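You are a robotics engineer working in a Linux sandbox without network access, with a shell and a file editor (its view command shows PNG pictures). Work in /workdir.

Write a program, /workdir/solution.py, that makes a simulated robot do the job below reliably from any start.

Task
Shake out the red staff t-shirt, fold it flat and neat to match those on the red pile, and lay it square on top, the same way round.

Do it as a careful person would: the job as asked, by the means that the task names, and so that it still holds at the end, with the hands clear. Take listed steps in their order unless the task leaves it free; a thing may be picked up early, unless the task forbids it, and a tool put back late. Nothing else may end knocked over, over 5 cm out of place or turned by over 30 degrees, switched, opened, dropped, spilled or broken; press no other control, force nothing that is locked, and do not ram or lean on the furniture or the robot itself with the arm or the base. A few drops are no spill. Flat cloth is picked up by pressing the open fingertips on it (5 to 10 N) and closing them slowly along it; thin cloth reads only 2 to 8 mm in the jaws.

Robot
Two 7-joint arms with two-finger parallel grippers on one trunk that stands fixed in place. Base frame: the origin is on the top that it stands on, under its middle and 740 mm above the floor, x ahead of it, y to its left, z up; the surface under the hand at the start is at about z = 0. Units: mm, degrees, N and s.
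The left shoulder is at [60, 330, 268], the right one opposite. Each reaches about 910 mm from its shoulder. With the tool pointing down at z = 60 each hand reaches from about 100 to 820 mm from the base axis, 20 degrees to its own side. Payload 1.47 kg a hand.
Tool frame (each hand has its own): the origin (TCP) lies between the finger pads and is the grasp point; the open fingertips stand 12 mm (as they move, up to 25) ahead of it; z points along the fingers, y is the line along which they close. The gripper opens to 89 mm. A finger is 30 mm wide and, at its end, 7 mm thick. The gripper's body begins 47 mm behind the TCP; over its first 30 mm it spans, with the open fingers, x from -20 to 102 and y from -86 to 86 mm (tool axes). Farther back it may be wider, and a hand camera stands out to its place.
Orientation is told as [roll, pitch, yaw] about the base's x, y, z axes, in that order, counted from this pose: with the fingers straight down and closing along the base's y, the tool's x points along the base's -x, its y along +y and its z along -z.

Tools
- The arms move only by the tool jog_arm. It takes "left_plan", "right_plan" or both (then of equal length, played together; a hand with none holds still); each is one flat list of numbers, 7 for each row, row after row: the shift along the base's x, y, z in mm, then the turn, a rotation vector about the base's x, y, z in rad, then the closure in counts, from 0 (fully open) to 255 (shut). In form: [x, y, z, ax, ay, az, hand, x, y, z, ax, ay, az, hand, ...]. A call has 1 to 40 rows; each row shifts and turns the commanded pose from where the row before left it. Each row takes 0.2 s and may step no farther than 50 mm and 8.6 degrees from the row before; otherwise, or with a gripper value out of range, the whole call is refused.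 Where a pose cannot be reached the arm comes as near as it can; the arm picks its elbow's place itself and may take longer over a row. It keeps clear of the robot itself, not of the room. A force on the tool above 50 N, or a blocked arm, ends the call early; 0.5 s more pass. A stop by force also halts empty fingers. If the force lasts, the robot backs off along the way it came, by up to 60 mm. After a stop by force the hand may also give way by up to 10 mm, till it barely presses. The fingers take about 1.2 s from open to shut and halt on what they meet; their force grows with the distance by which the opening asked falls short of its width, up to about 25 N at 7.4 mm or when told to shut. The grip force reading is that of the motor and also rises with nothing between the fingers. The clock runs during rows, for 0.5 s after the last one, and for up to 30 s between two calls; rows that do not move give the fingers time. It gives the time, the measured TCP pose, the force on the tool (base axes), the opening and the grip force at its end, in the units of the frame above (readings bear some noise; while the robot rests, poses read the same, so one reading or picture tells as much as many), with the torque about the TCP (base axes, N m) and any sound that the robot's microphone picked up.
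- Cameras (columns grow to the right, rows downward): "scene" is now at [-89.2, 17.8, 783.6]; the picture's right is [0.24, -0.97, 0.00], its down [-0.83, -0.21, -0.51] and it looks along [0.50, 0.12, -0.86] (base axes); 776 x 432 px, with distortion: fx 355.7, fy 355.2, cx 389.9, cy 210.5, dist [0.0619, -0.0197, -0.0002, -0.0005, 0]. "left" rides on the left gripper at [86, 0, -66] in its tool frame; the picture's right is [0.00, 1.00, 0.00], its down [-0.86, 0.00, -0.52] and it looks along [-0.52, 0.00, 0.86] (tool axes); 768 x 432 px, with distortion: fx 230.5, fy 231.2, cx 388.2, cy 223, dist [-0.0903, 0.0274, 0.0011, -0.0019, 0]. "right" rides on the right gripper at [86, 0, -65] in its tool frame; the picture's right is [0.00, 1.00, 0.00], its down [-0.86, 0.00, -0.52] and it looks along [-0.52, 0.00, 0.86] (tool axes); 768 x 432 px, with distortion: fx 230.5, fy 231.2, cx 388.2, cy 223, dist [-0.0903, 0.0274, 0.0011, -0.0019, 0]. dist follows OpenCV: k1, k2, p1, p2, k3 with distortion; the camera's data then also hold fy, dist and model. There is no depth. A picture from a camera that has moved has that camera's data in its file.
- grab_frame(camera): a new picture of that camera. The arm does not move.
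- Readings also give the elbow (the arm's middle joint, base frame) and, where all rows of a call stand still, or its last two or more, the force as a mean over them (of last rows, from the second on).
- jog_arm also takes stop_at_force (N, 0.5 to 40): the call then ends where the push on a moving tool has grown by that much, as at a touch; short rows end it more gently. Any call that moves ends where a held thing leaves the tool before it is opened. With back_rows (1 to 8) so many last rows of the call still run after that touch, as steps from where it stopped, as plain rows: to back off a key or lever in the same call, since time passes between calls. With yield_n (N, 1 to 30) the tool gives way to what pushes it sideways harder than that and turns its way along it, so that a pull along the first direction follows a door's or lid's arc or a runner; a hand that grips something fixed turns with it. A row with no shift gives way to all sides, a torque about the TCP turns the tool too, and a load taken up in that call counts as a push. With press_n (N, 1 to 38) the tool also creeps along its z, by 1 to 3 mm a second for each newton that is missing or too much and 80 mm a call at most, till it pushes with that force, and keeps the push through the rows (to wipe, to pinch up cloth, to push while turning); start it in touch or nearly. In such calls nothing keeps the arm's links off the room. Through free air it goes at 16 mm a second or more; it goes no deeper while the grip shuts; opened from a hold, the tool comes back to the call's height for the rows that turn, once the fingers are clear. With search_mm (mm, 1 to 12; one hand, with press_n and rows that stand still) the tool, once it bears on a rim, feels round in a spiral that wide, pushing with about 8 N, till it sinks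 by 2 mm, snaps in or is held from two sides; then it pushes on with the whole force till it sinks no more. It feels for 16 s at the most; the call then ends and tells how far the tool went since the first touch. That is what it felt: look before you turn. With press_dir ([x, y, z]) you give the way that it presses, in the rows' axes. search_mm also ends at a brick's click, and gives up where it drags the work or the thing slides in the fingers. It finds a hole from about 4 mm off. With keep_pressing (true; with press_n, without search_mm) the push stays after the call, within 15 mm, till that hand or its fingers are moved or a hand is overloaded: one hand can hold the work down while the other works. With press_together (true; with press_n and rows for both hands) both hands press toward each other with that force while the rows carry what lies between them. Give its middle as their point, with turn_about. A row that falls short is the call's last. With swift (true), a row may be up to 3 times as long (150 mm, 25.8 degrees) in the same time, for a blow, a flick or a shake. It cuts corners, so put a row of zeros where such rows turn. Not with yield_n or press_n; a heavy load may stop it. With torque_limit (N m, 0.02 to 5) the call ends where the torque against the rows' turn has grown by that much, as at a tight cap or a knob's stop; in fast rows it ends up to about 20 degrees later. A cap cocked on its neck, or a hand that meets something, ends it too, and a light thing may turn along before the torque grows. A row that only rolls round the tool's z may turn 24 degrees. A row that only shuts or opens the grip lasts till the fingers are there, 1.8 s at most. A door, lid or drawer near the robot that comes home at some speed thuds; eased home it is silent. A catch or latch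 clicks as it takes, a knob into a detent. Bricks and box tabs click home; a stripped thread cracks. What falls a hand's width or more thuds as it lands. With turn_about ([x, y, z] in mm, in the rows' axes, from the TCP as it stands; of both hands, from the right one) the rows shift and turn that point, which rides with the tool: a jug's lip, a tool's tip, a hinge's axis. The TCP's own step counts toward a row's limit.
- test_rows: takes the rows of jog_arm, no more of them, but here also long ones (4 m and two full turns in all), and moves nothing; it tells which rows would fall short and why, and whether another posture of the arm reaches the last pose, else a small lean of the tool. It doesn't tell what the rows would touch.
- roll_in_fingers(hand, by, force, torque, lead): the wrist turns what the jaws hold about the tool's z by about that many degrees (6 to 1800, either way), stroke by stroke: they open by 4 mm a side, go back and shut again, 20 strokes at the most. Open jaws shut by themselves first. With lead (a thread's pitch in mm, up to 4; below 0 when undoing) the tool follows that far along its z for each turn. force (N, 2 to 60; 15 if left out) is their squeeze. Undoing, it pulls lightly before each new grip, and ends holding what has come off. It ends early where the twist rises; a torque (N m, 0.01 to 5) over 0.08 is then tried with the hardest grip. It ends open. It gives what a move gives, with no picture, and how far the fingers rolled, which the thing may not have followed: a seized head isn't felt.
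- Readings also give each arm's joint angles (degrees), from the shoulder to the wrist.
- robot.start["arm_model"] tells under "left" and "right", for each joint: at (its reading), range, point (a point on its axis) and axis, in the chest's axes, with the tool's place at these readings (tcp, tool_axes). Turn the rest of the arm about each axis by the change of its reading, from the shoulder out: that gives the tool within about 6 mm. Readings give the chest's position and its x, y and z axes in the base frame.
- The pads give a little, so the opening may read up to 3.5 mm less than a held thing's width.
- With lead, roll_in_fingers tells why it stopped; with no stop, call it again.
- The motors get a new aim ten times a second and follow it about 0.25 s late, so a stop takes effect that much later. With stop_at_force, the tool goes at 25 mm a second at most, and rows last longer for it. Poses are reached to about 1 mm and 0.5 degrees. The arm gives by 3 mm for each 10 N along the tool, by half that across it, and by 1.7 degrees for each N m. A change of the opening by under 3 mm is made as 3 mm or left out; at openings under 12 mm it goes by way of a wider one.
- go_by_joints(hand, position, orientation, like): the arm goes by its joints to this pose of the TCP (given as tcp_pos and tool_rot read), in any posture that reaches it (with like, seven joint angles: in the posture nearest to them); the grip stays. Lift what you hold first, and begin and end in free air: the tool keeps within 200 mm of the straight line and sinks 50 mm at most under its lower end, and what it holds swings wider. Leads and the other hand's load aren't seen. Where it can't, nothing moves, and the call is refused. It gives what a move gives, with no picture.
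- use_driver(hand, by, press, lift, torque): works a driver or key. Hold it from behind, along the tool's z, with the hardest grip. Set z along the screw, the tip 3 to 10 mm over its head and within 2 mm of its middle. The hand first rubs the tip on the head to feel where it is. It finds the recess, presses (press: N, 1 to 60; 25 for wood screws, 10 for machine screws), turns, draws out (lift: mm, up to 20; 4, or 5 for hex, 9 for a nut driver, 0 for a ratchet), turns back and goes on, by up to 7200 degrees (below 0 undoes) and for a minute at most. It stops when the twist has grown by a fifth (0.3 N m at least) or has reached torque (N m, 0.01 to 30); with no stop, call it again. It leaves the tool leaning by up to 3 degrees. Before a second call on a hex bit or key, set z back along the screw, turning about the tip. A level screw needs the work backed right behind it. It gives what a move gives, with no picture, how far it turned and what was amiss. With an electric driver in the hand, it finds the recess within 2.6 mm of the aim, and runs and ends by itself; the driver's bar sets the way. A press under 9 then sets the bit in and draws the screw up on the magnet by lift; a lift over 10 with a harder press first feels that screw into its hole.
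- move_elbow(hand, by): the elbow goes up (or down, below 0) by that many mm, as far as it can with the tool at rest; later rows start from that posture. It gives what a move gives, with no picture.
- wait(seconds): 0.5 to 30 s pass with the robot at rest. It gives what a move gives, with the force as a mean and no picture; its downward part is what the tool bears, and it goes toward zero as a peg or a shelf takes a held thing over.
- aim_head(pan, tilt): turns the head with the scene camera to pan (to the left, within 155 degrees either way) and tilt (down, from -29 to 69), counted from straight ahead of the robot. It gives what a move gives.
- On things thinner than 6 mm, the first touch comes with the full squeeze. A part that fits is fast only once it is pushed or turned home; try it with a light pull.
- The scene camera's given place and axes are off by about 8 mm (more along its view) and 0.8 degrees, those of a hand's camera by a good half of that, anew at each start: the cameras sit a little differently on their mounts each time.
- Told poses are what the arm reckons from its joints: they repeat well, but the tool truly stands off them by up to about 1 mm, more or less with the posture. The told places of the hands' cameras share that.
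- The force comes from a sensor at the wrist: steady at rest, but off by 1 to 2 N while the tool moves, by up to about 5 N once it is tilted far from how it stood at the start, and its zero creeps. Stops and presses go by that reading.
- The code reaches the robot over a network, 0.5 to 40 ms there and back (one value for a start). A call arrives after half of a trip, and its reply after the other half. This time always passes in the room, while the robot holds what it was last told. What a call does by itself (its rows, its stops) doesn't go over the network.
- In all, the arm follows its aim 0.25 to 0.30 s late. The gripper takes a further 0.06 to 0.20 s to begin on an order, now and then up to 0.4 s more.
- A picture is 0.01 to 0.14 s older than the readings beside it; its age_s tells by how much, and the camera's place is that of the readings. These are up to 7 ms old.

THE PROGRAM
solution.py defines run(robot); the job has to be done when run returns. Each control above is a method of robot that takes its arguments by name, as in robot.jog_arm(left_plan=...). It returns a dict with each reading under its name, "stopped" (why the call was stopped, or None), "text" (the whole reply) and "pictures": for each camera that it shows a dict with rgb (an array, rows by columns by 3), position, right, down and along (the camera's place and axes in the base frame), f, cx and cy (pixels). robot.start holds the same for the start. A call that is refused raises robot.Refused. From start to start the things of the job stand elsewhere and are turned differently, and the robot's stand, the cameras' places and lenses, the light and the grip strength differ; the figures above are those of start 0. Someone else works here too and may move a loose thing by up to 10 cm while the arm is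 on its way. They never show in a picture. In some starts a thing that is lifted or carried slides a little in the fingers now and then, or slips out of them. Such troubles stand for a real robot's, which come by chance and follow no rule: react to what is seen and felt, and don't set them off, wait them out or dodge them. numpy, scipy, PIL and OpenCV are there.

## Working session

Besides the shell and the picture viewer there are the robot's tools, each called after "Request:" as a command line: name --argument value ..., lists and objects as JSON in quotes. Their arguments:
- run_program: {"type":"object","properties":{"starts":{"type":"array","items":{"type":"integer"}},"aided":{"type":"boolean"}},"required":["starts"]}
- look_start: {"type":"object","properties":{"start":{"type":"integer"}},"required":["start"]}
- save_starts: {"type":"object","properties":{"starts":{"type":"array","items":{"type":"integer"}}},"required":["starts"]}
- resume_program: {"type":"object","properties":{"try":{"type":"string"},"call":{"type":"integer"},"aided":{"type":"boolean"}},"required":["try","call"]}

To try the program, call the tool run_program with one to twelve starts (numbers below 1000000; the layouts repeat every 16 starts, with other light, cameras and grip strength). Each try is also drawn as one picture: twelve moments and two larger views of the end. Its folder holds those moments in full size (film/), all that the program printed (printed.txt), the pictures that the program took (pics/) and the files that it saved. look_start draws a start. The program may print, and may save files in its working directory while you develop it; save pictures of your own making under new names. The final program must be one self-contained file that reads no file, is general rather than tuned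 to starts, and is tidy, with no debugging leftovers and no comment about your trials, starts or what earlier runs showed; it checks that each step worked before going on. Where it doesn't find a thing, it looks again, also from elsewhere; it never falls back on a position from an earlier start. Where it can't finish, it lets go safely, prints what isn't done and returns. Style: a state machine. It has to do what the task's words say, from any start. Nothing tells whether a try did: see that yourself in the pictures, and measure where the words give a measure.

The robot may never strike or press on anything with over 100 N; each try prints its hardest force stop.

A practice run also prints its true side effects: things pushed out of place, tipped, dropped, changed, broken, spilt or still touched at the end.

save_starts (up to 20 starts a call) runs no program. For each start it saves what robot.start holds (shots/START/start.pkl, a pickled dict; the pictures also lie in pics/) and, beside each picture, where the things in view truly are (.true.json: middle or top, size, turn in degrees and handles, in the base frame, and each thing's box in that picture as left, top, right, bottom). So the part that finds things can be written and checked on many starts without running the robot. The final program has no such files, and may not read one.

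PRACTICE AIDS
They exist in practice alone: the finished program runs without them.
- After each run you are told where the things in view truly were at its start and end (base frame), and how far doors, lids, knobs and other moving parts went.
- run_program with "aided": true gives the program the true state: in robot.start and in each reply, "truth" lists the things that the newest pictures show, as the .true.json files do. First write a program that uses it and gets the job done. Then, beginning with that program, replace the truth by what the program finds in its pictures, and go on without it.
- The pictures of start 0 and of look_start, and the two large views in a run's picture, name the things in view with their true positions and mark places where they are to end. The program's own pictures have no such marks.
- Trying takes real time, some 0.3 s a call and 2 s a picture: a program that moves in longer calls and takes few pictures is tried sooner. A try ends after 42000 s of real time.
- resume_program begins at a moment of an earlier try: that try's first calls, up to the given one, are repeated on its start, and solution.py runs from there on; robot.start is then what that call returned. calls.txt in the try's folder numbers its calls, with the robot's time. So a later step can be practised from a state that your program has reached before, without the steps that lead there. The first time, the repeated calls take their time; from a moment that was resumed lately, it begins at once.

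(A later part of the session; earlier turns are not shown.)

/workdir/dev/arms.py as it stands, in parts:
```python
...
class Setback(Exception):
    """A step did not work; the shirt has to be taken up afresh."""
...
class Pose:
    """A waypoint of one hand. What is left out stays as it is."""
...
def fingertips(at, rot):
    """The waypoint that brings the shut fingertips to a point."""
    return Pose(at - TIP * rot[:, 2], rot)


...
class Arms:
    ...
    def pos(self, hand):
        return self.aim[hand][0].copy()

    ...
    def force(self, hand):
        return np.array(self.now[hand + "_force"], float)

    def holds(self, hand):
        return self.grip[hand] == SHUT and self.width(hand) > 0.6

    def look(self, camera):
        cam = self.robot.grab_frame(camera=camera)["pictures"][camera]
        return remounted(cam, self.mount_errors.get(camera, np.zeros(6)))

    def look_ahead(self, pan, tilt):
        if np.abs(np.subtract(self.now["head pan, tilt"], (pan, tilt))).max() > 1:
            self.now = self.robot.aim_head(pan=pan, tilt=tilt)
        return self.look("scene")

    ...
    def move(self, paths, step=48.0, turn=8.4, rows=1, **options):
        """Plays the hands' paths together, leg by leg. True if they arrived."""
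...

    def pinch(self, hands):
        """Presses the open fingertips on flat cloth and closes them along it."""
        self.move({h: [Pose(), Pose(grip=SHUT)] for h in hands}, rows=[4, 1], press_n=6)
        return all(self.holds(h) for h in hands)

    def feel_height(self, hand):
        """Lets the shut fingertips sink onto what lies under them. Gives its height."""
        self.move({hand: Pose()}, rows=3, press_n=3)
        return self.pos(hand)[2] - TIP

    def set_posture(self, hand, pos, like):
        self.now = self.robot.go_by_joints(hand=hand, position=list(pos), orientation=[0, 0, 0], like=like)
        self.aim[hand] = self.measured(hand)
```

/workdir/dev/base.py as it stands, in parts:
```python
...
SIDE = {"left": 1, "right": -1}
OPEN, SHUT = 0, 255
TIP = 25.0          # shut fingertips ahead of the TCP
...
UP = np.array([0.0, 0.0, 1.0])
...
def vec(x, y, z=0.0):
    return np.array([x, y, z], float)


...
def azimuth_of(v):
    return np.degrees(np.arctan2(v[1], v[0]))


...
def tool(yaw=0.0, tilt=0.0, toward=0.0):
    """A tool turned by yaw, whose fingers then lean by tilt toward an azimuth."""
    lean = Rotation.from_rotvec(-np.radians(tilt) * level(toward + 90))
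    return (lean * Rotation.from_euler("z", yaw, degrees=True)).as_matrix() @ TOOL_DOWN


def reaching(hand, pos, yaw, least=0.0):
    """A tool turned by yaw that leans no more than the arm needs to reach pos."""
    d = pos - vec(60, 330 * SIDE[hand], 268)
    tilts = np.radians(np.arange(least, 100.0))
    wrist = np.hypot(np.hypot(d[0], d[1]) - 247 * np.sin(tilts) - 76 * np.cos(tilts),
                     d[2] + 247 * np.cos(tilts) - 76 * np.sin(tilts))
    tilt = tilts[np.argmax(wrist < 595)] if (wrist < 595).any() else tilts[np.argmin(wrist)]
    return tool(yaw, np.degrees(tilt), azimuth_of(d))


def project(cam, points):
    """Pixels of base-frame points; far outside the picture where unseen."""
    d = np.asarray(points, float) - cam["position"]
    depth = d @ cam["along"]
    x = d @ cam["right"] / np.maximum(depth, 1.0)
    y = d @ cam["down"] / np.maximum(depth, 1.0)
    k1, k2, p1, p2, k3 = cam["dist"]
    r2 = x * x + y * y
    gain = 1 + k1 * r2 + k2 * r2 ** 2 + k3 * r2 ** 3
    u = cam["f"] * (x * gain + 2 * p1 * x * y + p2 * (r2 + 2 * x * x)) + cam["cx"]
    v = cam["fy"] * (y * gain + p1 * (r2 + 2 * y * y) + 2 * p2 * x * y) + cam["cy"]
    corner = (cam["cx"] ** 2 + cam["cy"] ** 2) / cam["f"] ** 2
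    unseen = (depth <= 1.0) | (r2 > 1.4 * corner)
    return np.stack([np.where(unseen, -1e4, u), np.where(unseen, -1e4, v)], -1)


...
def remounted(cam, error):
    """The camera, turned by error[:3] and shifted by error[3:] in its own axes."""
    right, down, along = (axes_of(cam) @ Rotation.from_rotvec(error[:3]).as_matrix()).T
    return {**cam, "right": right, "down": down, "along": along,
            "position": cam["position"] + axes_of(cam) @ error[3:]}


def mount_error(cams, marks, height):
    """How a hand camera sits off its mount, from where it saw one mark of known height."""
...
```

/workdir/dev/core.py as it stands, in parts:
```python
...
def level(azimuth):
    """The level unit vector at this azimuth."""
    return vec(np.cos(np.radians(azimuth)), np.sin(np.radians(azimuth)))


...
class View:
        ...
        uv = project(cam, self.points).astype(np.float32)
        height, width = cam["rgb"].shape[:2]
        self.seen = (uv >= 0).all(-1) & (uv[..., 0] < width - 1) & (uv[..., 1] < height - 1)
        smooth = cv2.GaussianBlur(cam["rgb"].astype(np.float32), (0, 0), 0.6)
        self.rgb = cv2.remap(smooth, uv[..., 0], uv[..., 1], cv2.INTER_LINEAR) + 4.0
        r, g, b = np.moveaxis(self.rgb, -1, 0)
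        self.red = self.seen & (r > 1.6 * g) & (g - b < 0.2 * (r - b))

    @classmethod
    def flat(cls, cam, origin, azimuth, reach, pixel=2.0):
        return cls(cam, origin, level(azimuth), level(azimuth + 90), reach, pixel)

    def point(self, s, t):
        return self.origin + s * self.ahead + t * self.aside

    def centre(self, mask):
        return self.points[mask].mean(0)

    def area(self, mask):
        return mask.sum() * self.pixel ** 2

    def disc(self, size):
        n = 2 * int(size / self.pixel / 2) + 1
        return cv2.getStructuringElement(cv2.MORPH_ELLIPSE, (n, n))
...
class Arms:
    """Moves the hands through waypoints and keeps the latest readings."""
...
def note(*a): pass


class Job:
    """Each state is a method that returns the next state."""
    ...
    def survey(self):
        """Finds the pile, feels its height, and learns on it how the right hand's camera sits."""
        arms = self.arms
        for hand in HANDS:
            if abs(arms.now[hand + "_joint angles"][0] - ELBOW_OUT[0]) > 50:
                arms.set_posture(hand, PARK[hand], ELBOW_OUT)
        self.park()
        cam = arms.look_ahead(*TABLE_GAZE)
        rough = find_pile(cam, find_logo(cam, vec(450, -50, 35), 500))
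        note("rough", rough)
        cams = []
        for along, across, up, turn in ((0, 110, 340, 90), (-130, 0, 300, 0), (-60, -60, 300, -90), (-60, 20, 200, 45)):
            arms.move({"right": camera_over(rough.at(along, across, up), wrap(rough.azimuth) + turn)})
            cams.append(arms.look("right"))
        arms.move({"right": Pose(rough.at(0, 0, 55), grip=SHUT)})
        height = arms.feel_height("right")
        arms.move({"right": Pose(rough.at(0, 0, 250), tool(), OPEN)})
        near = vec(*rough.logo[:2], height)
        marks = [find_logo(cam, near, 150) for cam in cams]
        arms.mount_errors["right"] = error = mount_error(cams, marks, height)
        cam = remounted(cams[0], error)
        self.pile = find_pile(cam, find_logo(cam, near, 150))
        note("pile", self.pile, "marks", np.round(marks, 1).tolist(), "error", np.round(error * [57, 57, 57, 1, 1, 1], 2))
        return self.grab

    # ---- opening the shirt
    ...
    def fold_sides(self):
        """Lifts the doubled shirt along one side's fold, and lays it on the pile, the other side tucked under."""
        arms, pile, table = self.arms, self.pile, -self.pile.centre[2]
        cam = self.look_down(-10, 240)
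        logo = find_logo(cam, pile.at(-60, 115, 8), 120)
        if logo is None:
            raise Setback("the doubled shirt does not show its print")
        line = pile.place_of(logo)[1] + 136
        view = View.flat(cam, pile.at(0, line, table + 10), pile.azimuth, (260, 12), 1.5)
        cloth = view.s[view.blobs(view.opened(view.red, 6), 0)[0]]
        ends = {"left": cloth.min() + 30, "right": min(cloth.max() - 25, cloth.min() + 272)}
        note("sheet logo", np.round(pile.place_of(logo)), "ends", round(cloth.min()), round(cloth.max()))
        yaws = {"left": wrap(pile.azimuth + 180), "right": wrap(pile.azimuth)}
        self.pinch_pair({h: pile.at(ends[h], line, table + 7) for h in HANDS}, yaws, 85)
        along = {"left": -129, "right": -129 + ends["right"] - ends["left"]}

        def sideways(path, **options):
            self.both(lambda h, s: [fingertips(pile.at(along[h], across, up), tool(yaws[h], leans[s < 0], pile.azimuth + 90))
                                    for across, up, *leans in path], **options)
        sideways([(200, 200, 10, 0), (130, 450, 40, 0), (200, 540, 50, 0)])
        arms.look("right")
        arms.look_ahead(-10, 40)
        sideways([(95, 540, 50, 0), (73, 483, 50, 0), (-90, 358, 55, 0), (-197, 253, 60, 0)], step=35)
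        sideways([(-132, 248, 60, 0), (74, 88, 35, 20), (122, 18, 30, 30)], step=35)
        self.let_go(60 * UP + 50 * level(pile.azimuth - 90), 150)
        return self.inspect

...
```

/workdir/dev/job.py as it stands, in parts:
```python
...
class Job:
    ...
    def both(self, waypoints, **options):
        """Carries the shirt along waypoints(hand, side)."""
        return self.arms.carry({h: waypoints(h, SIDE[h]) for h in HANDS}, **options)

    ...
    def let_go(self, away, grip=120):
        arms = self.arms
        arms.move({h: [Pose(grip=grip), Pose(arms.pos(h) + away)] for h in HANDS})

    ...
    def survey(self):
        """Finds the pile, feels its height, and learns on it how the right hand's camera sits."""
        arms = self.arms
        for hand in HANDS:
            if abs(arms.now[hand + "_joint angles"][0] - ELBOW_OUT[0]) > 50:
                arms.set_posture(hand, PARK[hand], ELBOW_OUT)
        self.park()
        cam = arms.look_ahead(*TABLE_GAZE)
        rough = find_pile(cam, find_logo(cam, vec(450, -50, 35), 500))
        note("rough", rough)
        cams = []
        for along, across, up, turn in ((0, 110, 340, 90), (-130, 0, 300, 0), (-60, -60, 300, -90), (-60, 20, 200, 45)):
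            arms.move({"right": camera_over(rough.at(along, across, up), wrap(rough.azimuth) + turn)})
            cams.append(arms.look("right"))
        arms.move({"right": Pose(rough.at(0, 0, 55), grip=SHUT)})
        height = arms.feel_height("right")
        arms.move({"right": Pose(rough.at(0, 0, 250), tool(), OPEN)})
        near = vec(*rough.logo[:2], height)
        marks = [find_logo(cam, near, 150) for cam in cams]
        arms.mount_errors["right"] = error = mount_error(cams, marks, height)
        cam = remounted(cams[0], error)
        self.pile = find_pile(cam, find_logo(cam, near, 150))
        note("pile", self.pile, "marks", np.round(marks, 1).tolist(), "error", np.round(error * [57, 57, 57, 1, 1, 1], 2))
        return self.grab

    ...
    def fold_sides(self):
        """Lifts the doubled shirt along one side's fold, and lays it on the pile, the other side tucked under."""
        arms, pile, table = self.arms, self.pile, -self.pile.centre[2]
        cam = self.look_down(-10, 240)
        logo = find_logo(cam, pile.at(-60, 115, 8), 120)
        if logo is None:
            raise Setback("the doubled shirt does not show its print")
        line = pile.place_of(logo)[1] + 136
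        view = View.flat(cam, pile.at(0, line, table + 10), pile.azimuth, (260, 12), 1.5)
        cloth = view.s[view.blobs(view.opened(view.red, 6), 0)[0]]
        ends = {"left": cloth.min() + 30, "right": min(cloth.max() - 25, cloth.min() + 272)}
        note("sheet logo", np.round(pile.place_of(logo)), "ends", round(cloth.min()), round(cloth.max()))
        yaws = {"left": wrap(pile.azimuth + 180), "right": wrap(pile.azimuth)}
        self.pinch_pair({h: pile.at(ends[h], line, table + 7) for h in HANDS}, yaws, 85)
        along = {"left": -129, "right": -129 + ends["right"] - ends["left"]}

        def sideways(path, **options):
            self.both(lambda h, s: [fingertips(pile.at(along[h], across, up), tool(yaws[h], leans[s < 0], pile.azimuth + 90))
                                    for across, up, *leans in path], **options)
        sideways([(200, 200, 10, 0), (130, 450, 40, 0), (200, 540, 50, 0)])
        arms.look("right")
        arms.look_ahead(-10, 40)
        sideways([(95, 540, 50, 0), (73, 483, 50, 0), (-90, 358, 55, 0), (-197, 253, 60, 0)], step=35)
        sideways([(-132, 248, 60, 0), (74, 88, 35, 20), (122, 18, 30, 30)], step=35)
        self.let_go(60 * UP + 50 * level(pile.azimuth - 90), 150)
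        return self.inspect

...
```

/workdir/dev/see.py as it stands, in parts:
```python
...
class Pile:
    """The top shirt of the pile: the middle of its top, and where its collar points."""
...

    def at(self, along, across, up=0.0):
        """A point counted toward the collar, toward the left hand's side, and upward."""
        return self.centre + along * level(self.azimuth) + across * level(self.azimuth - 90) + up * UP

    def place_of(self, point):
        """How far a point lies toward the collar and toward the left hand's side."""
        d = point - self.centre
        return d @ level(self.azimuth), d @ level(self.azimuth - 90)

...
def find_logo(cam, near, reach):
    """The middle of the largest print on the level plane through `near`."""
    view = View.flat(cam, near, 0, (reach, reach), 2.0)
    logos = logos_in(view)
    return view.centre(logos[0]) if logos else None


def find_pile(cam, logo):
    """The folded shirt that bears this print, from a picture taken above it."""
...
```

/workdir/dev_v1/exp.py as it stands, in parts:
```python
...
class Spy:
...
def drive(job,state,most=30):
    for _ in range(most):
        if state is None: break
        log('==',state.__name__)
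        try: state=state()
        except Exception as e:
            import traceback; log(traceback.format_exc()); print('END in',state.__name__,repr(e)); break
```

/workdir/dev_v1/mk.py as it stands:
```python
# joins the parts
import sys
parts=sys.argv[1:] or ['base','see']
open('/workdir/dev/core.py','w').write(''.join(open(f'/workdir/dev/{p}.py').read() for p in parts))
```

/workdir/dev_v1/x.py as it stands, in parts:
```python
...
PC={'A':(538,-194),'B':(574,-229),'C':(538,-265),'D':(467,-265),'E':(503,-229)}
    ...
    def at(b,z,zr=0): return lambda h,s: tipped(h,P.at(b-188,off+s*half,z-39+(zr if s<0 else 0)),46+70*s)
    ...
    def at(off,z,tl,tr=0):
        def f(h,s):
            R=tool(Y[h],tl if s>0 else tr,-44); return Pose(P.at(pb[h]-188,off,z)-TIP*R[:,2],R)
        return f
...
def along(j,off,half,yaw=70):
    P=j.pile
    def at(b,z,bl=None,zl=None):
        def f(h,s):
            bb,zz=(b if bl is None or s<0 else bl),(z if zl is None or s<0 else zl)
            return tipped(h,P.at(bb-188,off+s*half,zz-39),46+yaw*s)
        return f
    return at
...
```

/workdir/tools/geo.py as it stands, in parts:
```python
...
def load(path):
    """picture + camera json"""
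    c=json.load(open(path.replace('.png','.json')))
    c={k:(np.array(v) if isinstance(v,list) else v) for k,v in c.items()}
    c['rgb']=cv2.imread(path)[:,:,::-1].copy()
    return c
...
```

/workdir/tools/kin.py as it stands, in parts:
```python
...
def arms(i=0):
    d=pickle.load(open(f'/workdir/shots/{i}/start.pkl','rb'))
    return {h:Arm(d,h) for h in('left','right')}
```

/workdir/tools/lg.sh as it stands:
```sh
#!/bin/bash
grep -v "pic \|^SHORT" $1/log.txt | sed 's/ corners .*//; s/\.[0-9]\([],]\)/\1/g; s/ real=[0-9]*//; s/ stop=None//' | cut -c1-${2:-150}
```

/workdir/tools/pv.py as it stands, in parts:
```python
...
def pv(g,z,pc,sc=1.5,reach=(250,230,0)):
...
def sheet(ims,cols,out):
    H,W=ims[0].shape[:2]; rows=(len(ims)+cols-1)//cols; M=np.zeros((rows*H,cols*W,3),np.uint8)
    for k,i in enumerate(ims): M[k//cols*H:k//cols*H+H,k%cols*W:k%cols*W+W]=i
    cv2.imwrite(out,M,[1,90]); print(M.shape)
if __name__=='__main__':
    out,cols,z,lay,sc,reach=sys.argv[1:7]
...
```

View /workdir/viz/a.png

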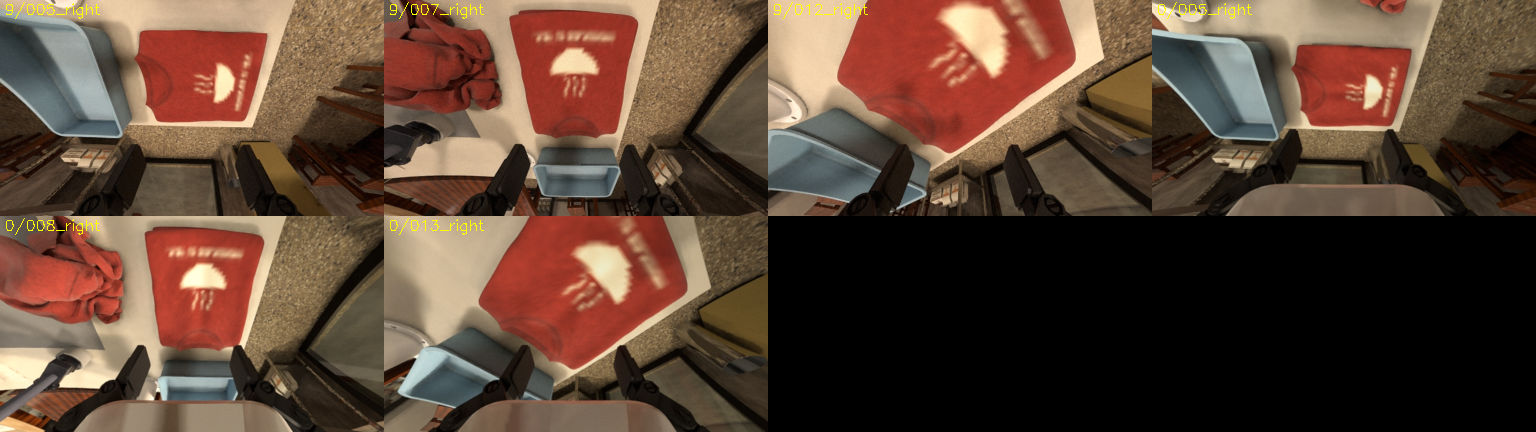

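```bash
cd /workdir; python - <<'E'
b=open('dev/base.py').read()
old=b[b.index("def reaching("):b.index("def project(")]
new='''def reaching(hand, pos, yaw, least=0, toward=None):
    """A tool turned by yaw that leans no more than the arm needs to reach pos with ease."""
    d = pos - vec(60, 330 * SIDE[hand], 268)

    def arm_length(rot):
        wrist = d - 247 * rot[:, 2]
        axial = wrist @ rot[:, 2]
        return np.hypot(axial, np.linalg.norm(wrist - axial * rot[:, 2]) - 76)
    options = [tool(yaw, tilt, azimuth_of(d) if toward is None else toward) for tilt in range(least, 80, 2)]
    return next((rot for rot in options if arm_length(rot) < 600), min(options, key=arm_length))


'''
b=b.replace(old,new); open('dev/base.py','w').write(b)
a=open('dev/arms.py').read()
old=a[a.index("    def pinch("):a.index("    def set_posture(")]
new='''    def touch(self, hands, force):
        """Lets the fingertips sink until they bear on what lies under them."""
        for _ in range(6):
            self.move({h: Pose() for h in hands}, rows=4, press_n=force)
            if all(self.force(h)[2] > force / 2 for h in hands):
                return
        raise Setback("the fingertips found nothing to bear on")

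    def pinch(self, hands):
        """Presses the open fingertips on flat cloth and closes them along it."""
        self.touch(hands, 6)
        self.move({h: [Pose(), Pose(grip=SHUT)] for h in hands}, press_n=6)
        return all(self.holds(h) for h in hands)

'''
a=a.replace(old,new); open('dev/arms.py','w').write(a)
j=open('dev/job.py').read()
j=j.replace("(-60, 20, 200, 45)","(-110, 50, 220, 45)")
j=j.replace('''        arms.move({"right": Pose(rough.at(0, 0, 55), grip=SHUT)})
        height = arms.feel_height("right")
''','''        arms.move({"right": Pose(rough.at(0, 0, 50), grip=SHUT)})
        arms.touch(["right"], 4)
        height = arms.pos("right")[2] - TIP
''')
old=j[j.index("        def sideways("):j.index("        self.let_go(60 * UP + 50")]
new='''        def sideways(path, **options):
            def waypoint(hand, across, up, lean):
                tip = pile.at(along[hand], across, up)
                return fingertips(tip, reaching(hand, tip + TIP * UP, yaws[hand], lean, pile.azimuth + 90))
            self.both(lambda h, s: [waypoint(h, *place) for place in path], **options)
        sideways([(200, 200, 0), (130, 450, 0), (200, 530, 0)])
        arms.look("right")
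        arms.look_ahead(-10, 40)
        sideways([(95, 530, 0), (73, 483, 0), (-70, 362, 0), (-165, 272, 0), (-110, 258, 0), (74, 88, 20), (122, 18, 30)], step=35)
'''
j=j.replace(old,new); open('dev/job.py','w').write(j)
E
python dev/mk.py base see arms job; cat > /tmp/c.py <<'E'
import sys,glob,json; sys.path[:0]=['/workdir/tools','/workdir/dev']
from geo import load
from x import *
LAY={**{k:'A' for k in (0,4,5,6,7,8,11,14,15)},1:'B',12:'B',2:'C',3:'D',9:'D',13:'D',10:'E'}
for s in (0,1,2,3,9,10):
    cams=[load(f) for f in sorted(glob.glob(f'runs/021_start{s}/pics/*_right.png'))[1:5]]
    T=Pile(vec(*PC[LAY[s]],39),226.,352,277,None); near=T.at(-75,0)
    m=[find_logo(c,near,150) for c in cams]; cm=[(c,x) for c,x in zip(cams,m) if x is not None]
    e=mount_error(*zip(*cm),39); out=[]
    for c in cams[:2]:
        c=remounted(c,e); P=find_pile(c,find_logo(c,near,150))
        out+=[None if P is None else (np.round(T.place_of(P.centre),1).tolist(),round(P.azimuth,1),round(P.length),round(P.width),np.round(T.place_of(P.logo),1).tolist())]
    print(s,np.round(e*[57,57,57,1,1,1],1),*out)
for L in 'ABCDE':
    P=Pile(vec(*PC[L],39),226.,352,277,None)
    for h,al,y in(('left',-129,46),('right',112,-134)):
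        print(L,h,[round(np.degrees(np.arccos(-reaching(h,P.at(al,ac,up)+25*UP,y,le,316)[2,2]))) for ac,up,le in [(200,200,0),(130,450,0),(200,530,0),(95, 530, 0), (73, 483, 0), (-70, 362, 0), (-165, 272, 0), (-110, 258, 0), (74, 88, 20), (122, 18, 30)]])
E
python /tmp/c.py
```

```text
0 [-0.2  0.2  0.1  4.4  1.9 -8.3] ([-5.0, 2.5], 227.3, 338, 269, [-75.4, 0.8]) ([-9.6, -0.8], 225.9, 339, 268, [-77.2, 0.6])
1 [-0.4  0.1 -0.  -1.8  4.6 -1.8] ([-2.2, 1.0], 225.6, 344, 271, [-74.7, 1.2]) ([-8.8, 0.3], 225.3, 344, 271, [-76.6, 0.9])
2 [-0.2  0.2  0.   0.5  0.2 -6.4] ([-4.3, 1.2], 226.0, 350, 277, [-77.8, 1.5]) ([-10.9, 0.8], 225.3, 350, 278, [-78.8, 2.3])
3 [-0.1  0.1  0.   2.1 -0.1 -5. ] ([-4.4, 2.0], 226.3, 347, 275, [-76.9, 1.0]) ([-10.9, 1.0], 225.9, 346, 275, [-77.8, 0.9])
9 [ 0.1  0.1 -0.   2.2 -1.7 -2.3] ([-2.9, 2.0], 226.5, 352, 278, [-76.8, 0.5]) ([-9.0, 0.9], 226.0, 350, 279, [-77.3, 1.2])
10 [-0.3  0.   0.1  2.3  2.8 -4.1] ([-4.6, 2.3], 226.8, 338, 269, [-75.8, -0.2]) ([-10.2, 0.1], 225.8, 336, 266, [-76.2, -0.6])
A left [0, 26, 30, 44, 40, 52, 78, 52, 20, 30]
A right [0, 0, 24, 22, 0, 0, 0, 0, 20, 30]
B left [0, 34, 38, 52, 48, 70, 78, 78, 20, 30]
B right [0, 0, 22, 22, 8, 0, 0, 0, 20, 30]
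C left [0, 32, 36, 52, 48, 68, 78, 76, 20, 30]
C right [0, 0, 10, 14, 0, 0, 0, 0, 20, 30]
D left [0, 24, 30, 44, 38, 50, 78, 50, 20, 30]
D right [0, 0, 0, 4, 0, 0, 0, 0, 20, 30]
E left [0, 26, 30, 44, 40, 50, 78, 52, 20, 30]
E right [0, 0, 10, 12, 0, 0, 0, 0, 20, 30]
```

```bash
cd /workdir; python - <<'E'
j=open('dev/job.py').read()
old=j[j.index("        marks = [find_logo"):j.index("        return self.grab\n")]
new='''        marks = [find_logo(cam, near, 150) for cam in cams]
        arms.mount_errors["right"] = error = mount_error(cams, marks, height)
        cams = [remounted(cam, error) for cam in cams[:2]]
        self.pile = Pile.between([find_pile(cam, find_logo(cam, near, 150)) for cam in cams])
        note("pile", self.pile, "error", np.round(error * [57, 57, 57, 1, 1, 1], 2))
'''
j=j.replace(old,new).replace('"left": -129, "right": -129 +','"left": -124, "right": -124 +')
open('dev/job.py','w').write(j)
s=open('dev/see.py').read()
s=s.replace('''    def at(self, along''','''    @classmethod
    def between(cls, sightings):
        """The mean of several sightings."""
        centre, length, width, logo, collar = (np.mean(values, 0) for values in zip(
            *[(p.centre, p.length, p.width, p.logo, level(p.azimuth)) for p in sightings]))
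        return cls(centre, azimuth_of(collar) % 360, length, width, logo)

    def at(self, along''')
open('dev/see.py','w').write(s)
E
python dev/mk.py base see arms job
cat > solution.py <<'E'
import sys
sys.path[:0]=['/workdir/dev','/workdir/tools']
import core
from x import *
core.note=log
def run(robot):
    j=Job(Spy(robot)); drive(j,j.survey)
E
```

```text
(no output)
```

Request:
run_program --starts '[0,1,2,3,4,6,7,9,10,11,12,13]' --aided true

```text
start 0: the program ran to its end; ended at 97 s after 57 calls; force stops 0; side effects: none; picture: runs/022_start0/film.png
truly, at the start (base frame, mm): red staff t-shirt middle [350.0, 86.0, 46.0], its own corners (two of the hem, then the upper outer ends) [[355.0, -21.0, 2.0], [357.0, 16.0, 1.0], [428.0, 18.0, 30.0], [416.0, 12.0, 4.0]], the middle of its top edge [344.0, 148.0, 80.0], 12% lying open; folded staff t-shirt middle [538.0, -194.0, 29.0], turned 136.0 degrees; folded staff t-shirt middle [537.0, -201.0, 9.0], turned 134.0 degrees
truly, at the end (base frame, mm): red staff t-shirt middle [501.0, -69.0, 9.0], its own corners (two of the hem, then the upper outer ends) [[788.0, -68.0, -149.0], [500.0, 206.0, -187.0], [185.0, -46.0, 4.0], [507.0, -318.0, 40.0]], the middle of its top edge [491.0, -102.0, 41.0], 48% lying open; folded staff t-shirt middle [538.0, -194.0, 29.0], turned 136.0 degrees; folded staff t-shirt middle [537.0, -201.0, 9.0], turned 134.0 degrees
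END in fold_in_half Setback('the spread shirt does not show its print')

start 1: the program ran to its end; ended at 102 s after 58 calls; force stops 0; side effects: none; picture: runs/022_start1/film.png
truly, at the start (base frame, mm): red staff t-shirt middle [433.0, 37.0, 46.0], its own corners (two of the hem, then the upper outer ends) [[473.0, -62.0, 2.0], [463.0, -27.0, 1.0], [530.0, -2.0, 30.0], [519.0, -12.0, 4.0]], the middle of its top edge [406.0, 94.0, 79.0], 12% lying open; folded staff t-shirt middle [574.0, -229.0, 29.0], turned 136.0 degrees; folded staff t-shirt middle [573.0, -236.0, 9.0], turned 134.0 degrees; laundry basket middle [322.0, -499.0, 45.0], turned 135.0 degrees
truly, at the end (base frame, mm): red staff t-shirt middle [535.0, -90.0, 11.0], its own corners (two of the hem, then the upper outer ends) [[790.0, -78.0, -142.0], [557.0, 162.0, -190.0], [275.0, -38.0, 1.0], [575.0, -350.0, 40.0]], the middle of its top edge [506.0, -153.0, 41.0], 44% lying open; folded staff t-shirt middle [574.0, -229.0, 29.0], turned 136.0 degrees; folded staff t-shirt middle [573.0, -236.0, 9.0], turned 134.0 degrees
/workdir/dev/core.py:247: RuntimeWarning: divide by zero encountered in divide
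  reach = (z - cam["position"][2]) / sight[..., 2:]
/workdir/dev/core.py:248: RuntimeWarning: invalid value encountered in multiply
  hidden |= pile.covers(cam["position"] + reach * sight, margin)
/workdir/dev/core.py:211: RuntimeWarning: invalid value encountered in matmul
  return ((np.abs(d @ level(self.azimuth)) < self.length / 2 + margin)
/workdir/dev/core.py:212: RuntimeWarning: invalid value encountered in matmul
  & (np.abs(d @ level(self.azimuth + 90)) < self.width / 2 + margin))
END in fold_in_half Setback('the spread shirt does not show its print')

start 2: the program ran to its end; ended at 109 s after 64 calls; force stops 0; side effects: staff pile is still touched; staff shirt is still touched; picture: runs/022_start2/film.png
truly, at the start (base frame, mm): red staff t-shirt middle [337.0, 5.0, 46.0], its own corners (two of the hem, then the upper outer ends) [[350.0, -101.0, 2.0], [349.0, -64.0, 1.0], [420.0, -58.0, 30.0], [408.0, -65.0, 4.0]], the middle of its top edge [327.0, 66.0, 80.0], 12% lying open; folded staff t-shirt middle [538.0, -265.0, 29.0], turned 136.0 degrees; folded staff t-shirt middle [537.0, -272.0, 9.0], turned 134.0 degrees
truly, at the end (base frame, mm): red staff t-shirt middle [525.0, -138.0, 7.0], its own corners (two of the hem, then the upper outer ends) [[766.0, -100.0, -186.0], [515.0, 131.0, -151.0], [267.0, -50.0, 1.0], [577.0, -396.0, 39.0]], the middle of its top edge [486.0, -212.0, 43.0], 43% lying open; folded staff t-shirt middle [545.0, -267.0, 9.0], turned 134.0 degrees; folded staff t-shirt middle [545.0, -259.0, 28.0], turned 137.0 degrees
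END in fold_in_half Setback('the spread shirt could not be pinched')

start 3: the program ran to its end; ended at 171 s after 92 calls; force stops 0; side effects: none; picture: runs/022_start3/film.png
truly, at the start (base frame, mm): red staff t-shirt middle [275.0, 6.0, 46.0], its own corners (two of the hem, then the upper outer ends) [[284.0, -100.0, 2.0], [285.0, -64.0, 1.0], [356.0, -60.0, 30.0], [343.0, -67.0, 4.0]], the middle of its top edge [268.0, 68.0, 80.0], 12% lying open; folded staff t-shirt middle [467.0, -265.0, 29.0], turned 136.0 degrees; folded staff t-shirt middle [467.0, -272.0, 9.0], turned 134.0 degrees; laundry basket middle [216.0, -534.0, 45.0], turned 135.0 degrees
truly, at the end (base frame, mm): red staff t-shirt middle [468.0, -258.0, 52.0], its own corners (two of the hem, then the upper outer ends) [[422.0, -372.0, 43.0], [367.0, -322.0, 46.0], [422.0, -349.0, 45.0], [430.0, -251.0, 40.0]], the middle of its top edge [362.0, -412.0, 41.0], 29% lying open; laundry basket middle [216.0, -534.0, 45.0], turned 135.0 degrees; folded staff t-shirt middle [467.0, -265.0, 29.0], turned 136.0 degrees; folded staff t-shirt middle [467.0, -272.0, 9.0], turned 134.0 degrees

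start 4: the program ran to its end; ended at 105 s after 58 calls; force stops 0; side effects: none; picture: runs/022_start4/film.png
truly, at the start (base frame, mm): red staff t-shirt middle [343.0, 74.0, 46.0], its own corners (two of the hem, then the upper outer ends) [[370.0, -29.0, 2.0], [365.0, 7.0, 1.0], [434.0, 23.0, 30.0], [423.0, 14.0, 4.0]], the middle of its top edge [325.0, 133.0, 80.0], 12% lying open; folded staff t-shirt middle [538.0, -194.0, 29.0], turned 136.0 degrees; folded staff t-shirt middle [537.0, -201.0, 9.0], turned 134.0 degrees
truly, at the end (base frame, mm): red staff t-shirt middle [494.0, -63.0, 9.0], its own corners (two of the hem, then the upper outer ends) [[777.0, -56.0, -165.0], [465.0, 236.0, -170.0], [176.0, -18.0, 4.0], [515.0, -325.0, 40.0]], the middle of its top edge [478.0, -111.0, 41.0], 48% lying open; folded staff t-shirt middle [538.0, -194.0, 29.0], turned 136.0 degrees; folded staff t-shirt middle [537.0, -201.0, 9.0], turned 134.0 degrees
END in fold_in_half Setback('the spread shirt does not show its print')

start 6: the program ran to its end; ended at 78 s after 48 calls; force stops 0; side effects: staff shirt is still touched; picture: runs/022_start6/film.png
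truly, at the start (base frame, mm): red staff t-shirt middle [303.0, 53.0, 47.0], its own corners (two of the hem, then the upper outer ends) [[366.0, -34.0, 2.0], [347.0, -2.0, 1.0], [406.0, 39.0, 30.0], [399.0, 26.0, 4.0]], the middle of its top edge [264.0, 101.0, 81.0], 12% lying open; folded staff t-shirt middle [538.0, -194.0, 29.0], turned 136.0 degrees; folded staff t-shirt middle [537.0, -201.0, 9.0], turned 134.0 degrees
truly, at the end (base frame, mm): red staff t-shirt middle [404.0, -86.0, 58.0], its own corners (two of the hem, then the upper outer ends) [[181.0, 145.0, 12.0], [279.0, 119.0, 3.0], [364.0, -249.0, 46.0], [416.0, -305.0, 49.0]], the middle of its top edge [537.0, -143.0, 55.0], 21% lying open; folded staff t-shirt middle [538.0, -194.0, 29.0], turned 136.0 degrees; folded staff t-shirt middle [537.0, -201.0, 9.0], turned 134.0 degrees
END in second_corner Setback('a corner could not be pinched')

start 7: the program ran to its end; ended at 105 s after 56 calls; force stops 0; side effects: none; picture: runs/022_start7/film.png
truly, at the start (base frame, mm): red staff t-shirt middle [309.0, 57.0, 46.0], its own corners (two of the hem, then the upper outer ends) [[347.0, -43.0, 2.0], [337.0, -8.0, 1.0], [405.0, 16.0, 30.0], [395.0, 6.0, 4.0]], the middle of its top edge [285.0, 114.0, 80.0], 12% lying open; folded staff t-shirt middle [538.0, -194.0, 29.0], turned 136.0 degrees; folded staff t-shirt middle [537.0, -201.0, 9.0], turned 134.0 degrees
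truly, at the end (base frame, mm): red staff t-shirt middle [523.0, -79.0, 16.0], its own corners (two of the hem, then the upper outer ends) [[785.0, -54.0, -154.0], [489.0, 176.0, -161.0], [282.0, -23.0, 1.0], [504.0, -334.0, 41.0]], the middle of its top edge [500.0, -144.0, 42.0], 41% lying open; folded staff t-shirt middle [538.0, -194.0, 29.0], turned 136.0 degrees; folded staff t-shirt middle [537.0, -201.0, 9.0], turned 134.0 degrees
END in fold_in_half Setback('the spread shirt does not show its print')

start 9: the program ran to its end; ended at 102 s after 56 calls; force stops 0; side effects: none; picture: runs/022_start9/film.png
truly, at the start (base frame, mm): red staff t-shirt middle [287.0, 7.0, 46.0], its own corners (two of the hem, then the upper outer ends) [[311.0, -97.0, 2.0], [307.0, -61.0, 1.0], [377.0, -46.0, 30.0], [365.0, -55.0, 4.0]], the middle of its top edge [270.0, 67.0, 80.0], 12% lying open; folded staff t-shirt middle [467.0, -265.0, 29.0], turned 136.0 degrees; folded staff t-shirt middle [467.0, -272.0, 9.0], turned 134.0 degrees; laundry basket middle [216.0, -534.0, 45.0], turned 135.0 degrees
truly, at the end (base frame, mm): red staff t-shirt middle [427.0, -141.0, 11.0], its own corners (two of the hem, then the upper outer ends) [[717.0, -122.0, -146.0], [414.0, 161.0, -175.0], [139.0, -106.0, 1.0], [437.0, -378.0, 40.0]], the middle of its top edge [414.0, -206.0, 41.0], 45% lying open; folded staff t-shirt middle [468.0, -265.0, 29.0], turned 136.0 degrees; folded staff t-shirt middle [467.0, -272.0, 9.0], turned 134.0 degrees
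END in fold_in_half Setback('the spread shirt does not show its print')

start 10: the program ran to its end; ended at 160 s after 86 calls; force stops 0; side effects: none; picture: runs/022_start10/film.png
truly, at the start (base frame, mm): red staff t-shirt middle [352.0, 38.0, 46.0], its own corners (two of the hem, then the upper outer ends) [[388.0, -63.0, 2.0], [379.0, -27.0, 1.0], [447.0, -5.0, 30.0], [436.0, -14.0, 4.0]], the middle of its top edge [328.0, 96.0, 79.0], 12% lying open; folded staff t-shirt middle [503.0, -229.0, 29.0], turned 136.0 degrees; folded staff t-shirt middle [502.0, -236.0, 9.0], turned 134.0 degrees; laundry basket middle [251.0, -499.0, 45.0], turned 135.0 degrees
truly, at the end (base frame, mm): red staff t-shirt middle [509.0, -211.0, 52.0], its own corners (two of the hem, then the upper outer ends) [[467.0, -327.0, 50.0], [407.0, -250.0, 53.0], [422.0, -302.0, 40.0], [513.0, -223.0, 40.0]], the middle of its top edge [410.0, -385.0, 41.0], 30% lying open; laundry basket middle [251.0, -499.0, 45.0], turned 135.0 degrees; folded staff t-shirt middle [503.0, -229.0, 29.0], turned 136.0 degrees; folded staff t-shirt middle [502.0, -236.0, 9.0], turned 134.0 degrees

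start 11: the program ran to its end; ended at 159 s after 85 calls; force stops 0; side effects: none; picture: runs/022_start11/film.png
truly, at the start (base frame, mm): red staff t-shirt middle [322.0, 81.0, 46.0], its own corners (two of the hem, then the upper outer ends) [[350.0, -23.0, 2.0], [344.0, 14.0, 1.0], [414.0, 30.0, 30.0], [402.0, 22.0, 4.0]], the middle of its top edge [303.0, 139.0, 80.0], 12% lying open; folded staff t-shirt middle [538.0, -194.0, 29.0], turned 136.0 degrees; folded staff t-shirt middle [537.0, -201.0, 9.0], turned 134.0 degrees; laundry basket middle [286.0, -463.0, 45.0], turned 135.0 degrees
truly, at the end (base frame, mm): red staff t-shirt middle [546.0, -181.0, 52.0], its own corners (two of the hem, then the upper outer ends) [[489.0, -311.0, 41.0], [435.0, -258.0, 41.0], [502.0, -270.0, 49.0], [534.0, -195.0, 40.0]], the middle of its top edge [444.0, -334.0, 41.0], 28% lying open; laundry basket middle [286.0, -463.0, 45.0], turned 135.0 degrees

start 12: the program ran to its end; ended at 108 s after 60 calls; force stops 0; side effects: none; picture: runs/022_start12/film.png
truly, at the start (base frame, mm): red staff t-shirt middle [375.0, 44.0, 46.0], its own corners (two of the hem, then the upper outer ends) [[430.0, -48.0, 2.0], [415.0, -14.0, 1.0], [477.0, 21.0, 30.0], [469.0, 9.0, 4.0]], the middle of its top edge [341.0, 95.0, 80.0], 12% lying open; folded staff t-shirt middle [574.0, -229.0, 29.0], turned 136.0 degrees; folded staff t-shirt middle [573.0, -236.0, 9.0], turned 134.0 degrees
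truly, at the end (base frame, mm): red staff t-shirt middle [541.0, -98.0, 13.0], its own corners (two of the hem, then the upper outer ends) [[799.0, -64.0, -144.0], [511.0, 197.0, -161.0], [285.0, -6.0, 1.0], [590.0, -356.0, 40.0]], the middle of its top edge [513.0, -154.0, 41.0], 44% lying open; folded staff t-shirt middle [574.0, -229.0, 29.0], turned 136.0 degrees; folded staff t-shirt middle [573.0, -236.0, 9.0], turned 134.0 degrees
END in fold_in_half Setback('the spread shirt does not show its print')

start 13: the program ran to its end; ended at 160 s after 86 calls; force stops 0; side effects: none; picture: runs/022_start13/film.png
truly, at the start (base frame, mm): red staff t-shirt middle [283.0, 5.0, 46.0], its own corners (two of the hem, then the upper outer ends) [[307.0, -100.0, 2.0], [303.0, -63.0, 1.0], [373.0, -49.0, 30.0], [361.0, -58.0, 4.0]], the middle of its top edge [266.0, 64.0, 80.0], 12% lying open; folded staff t-shirt middle [468.0, -265.0, 29.0], turned 136.0 degrees; folded staff t-shirt middle [467.0, -272.0, 9.0], turned 134.0 degrees
truly, at the end (base frame, mm): red staff t-shirt middle [476.0, -251.0, 51.0], its own corners (two of the hem, then the upper outer ends) [[414.0, -341.0, 41.0], [338.0, -311.0, 43.0], [422.0, -327.0, 59.0], [481.0, -280.0, 40.0]], the middle of its top edge [375.0, -407.0, 41.0], 29% lying open; laundry basket middle [216.0, -534.0, 45.0], turned 135.0 degrees; folded staff t-shirt middle [468.0, -264.0, 29.0], turned 136.0 degrees; folded staff t-shirt middle [467.0, -272.0, 9.0], turned 134.0 degrees
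```

```bash
cd /workdir
cat > tools/sheet.py <<'E'
import sys,glob,re; sys.path[:0]=['/workdir/tools','/workdir/dev']
from pv import *
LAY={**{k:'A' for k in (0,4,5,6,7,8,11,14,15)},1:'B',12:'B',2:'C',3:'D',9:'D',13:'D',10:'E'}
# usage: sheet.py out cols z scale reach run starts|all picks   pick = state:cam:index
def pics(d):
    """state -> list of (camera, file)"""
    files=sorted(glob.glob(d+'/pics/*.png')); files=[f for f in files if not f.split('/')[-1].startswith('000')]
    out=[]; st=None; k=0
    for l in open(d+'/log.txt'):
        if l.startswith('=='): st=l.split()[1]
        if l.startswith('  pic'):
            out.append((st,l.split()[1],files[k],l)); k+=1
    return out
def pick(d,p):
    st,cam,i=p.split(':'); f=[x[2] for x in pics(d) if x[0]==st and x[1]==cam]
    try: return f[int(i)]
    except IndexError: return None
def dirs(run,starts):
    ds=sorted(glob.glob(f'runs/{run}_start*'),key=lambda d:int(d.split('start')[1]))
    return [d for d in ds if starts=='all' or d.split('start')[1] in starts.split(',')]
def layout(d): return LAY[int(d.split('start')[1])%16]
if __name__=='__main__':
    out,cols,z,sc,reach,run,starts=sys.argv[1:8]; ims=[]
    for d in dirs(run,starts):
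        for p in sys.argv[8:]:
            f=pick(d,p)
            if not f: continue
            if z=='raw':
                im=cv2.imread(f); r=list(map(int,reach.split(','))); im=cv2.resize(im[r[1]:r[3],r[0]:r[2]],None,fx=float(sc),fy=float(sc),interpolation=cv2.INTER_AREA)
                cv2.putText(im,d.split('start')[1]+'/'+f.split('/')[-1][:-4],(4,14),0,0.5,(0,255,255),1); ims.append(im)
            else: ims.append(pv(f,float(z),PC[layout(d)],float(sc),tuple(map(int,reach.split(',')))))
    sheet(ims,int(cols),out)
E
python tools/sheet.py viz/a.png 4 55 1.0 230,190 022 3,10,11,13 inspect:right:0 inspect:scene:0; python tools/sheet.py viz/b.png 4 39 0.7 240,300,120 022 all fold_in_half:right:0; for d in runs/022_start*; do echo "$d: $(grep -E '^(hang|curtain|open|spread|half|sheet)' $d/log.txt | tr '\n' '|' | cut -c1-330)"; done
```

```text
(922, 1524, 3)
(1011, 1684, 3)
runs/022_start0: hang [374.  55. 239.] 563|curtain 548 [425.  53. 265.] 264 depth 349|open 356 1.0 True|
runs/022_start1: hang [285.  55. 191.] 611|curtain 580 [425.  73. 266.] 264 depth 350|open 370 1.0 True|
runs/022_start10: hang [384.  55. 209.] 593|curtain 548 [425.  71. 295.] 294 depth 321|open 356 1.0 True|spread logo 10 118 slant -10.0|half 240|sheet logo [-51. 104.] ends -170 162|
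runs/022_start11: hang [213.  55. 203.] 599|curtain 572 [425.  35. 318.] 315 depth 298|open 356 1.0 True|spread logo 37 104 slant -5.0|half 232|sheet logo [-72. 100.] ends -180 139|
runs/022_start12: hang [268.  55. 179.] 623|curtain 610 [425.  30. 304.] 303 depth 311|open 414 1.0 True|
runs/022_start13: hang [364.  55. 227.] 575|curtain 544 [425.  51. 302.] 300 depth 314|open 356 0.99 True|spread logo -10 110 slant -3.5|half 233|sheet logo [-63. 104.] ends -180 144|
runs/022_start2: hang [263.  55. 282.] 521|curtain 546 [425.  33. 335.] 333 depth 277|open 356 1.0 True|spread logo 26 66 slant 1.0|
runs/022_start3: hang [333.  55. 230.] 572|curtain 569 [425.  30. 296.] 294 depth 318|open 384 1.0 True|spread logo 33 108 slant -4.5|half 240|sheet logo [-60. 104.] ends -184 156|
runs/022_start4: hang [364.  55. 224.] 578|curtain 563 [425.  56. 294.] 291 depth 321|open 356 1.0 True|
runs/022_start6: hang [276.  55. 272.] 530|curtain 415 [425. 240. 555.] 498 depth 65|
runs/022_start7: hang [270.  55. 203.] 599|curtain 556 [425.  38. 274.] 273 depth 342|open 356 1.0 True|
runs/022_start9: hang [372.  55. 222.] 581|curtain 554 [425.  38. 292.] 288 depth 323|open 370 1.0 True|
```

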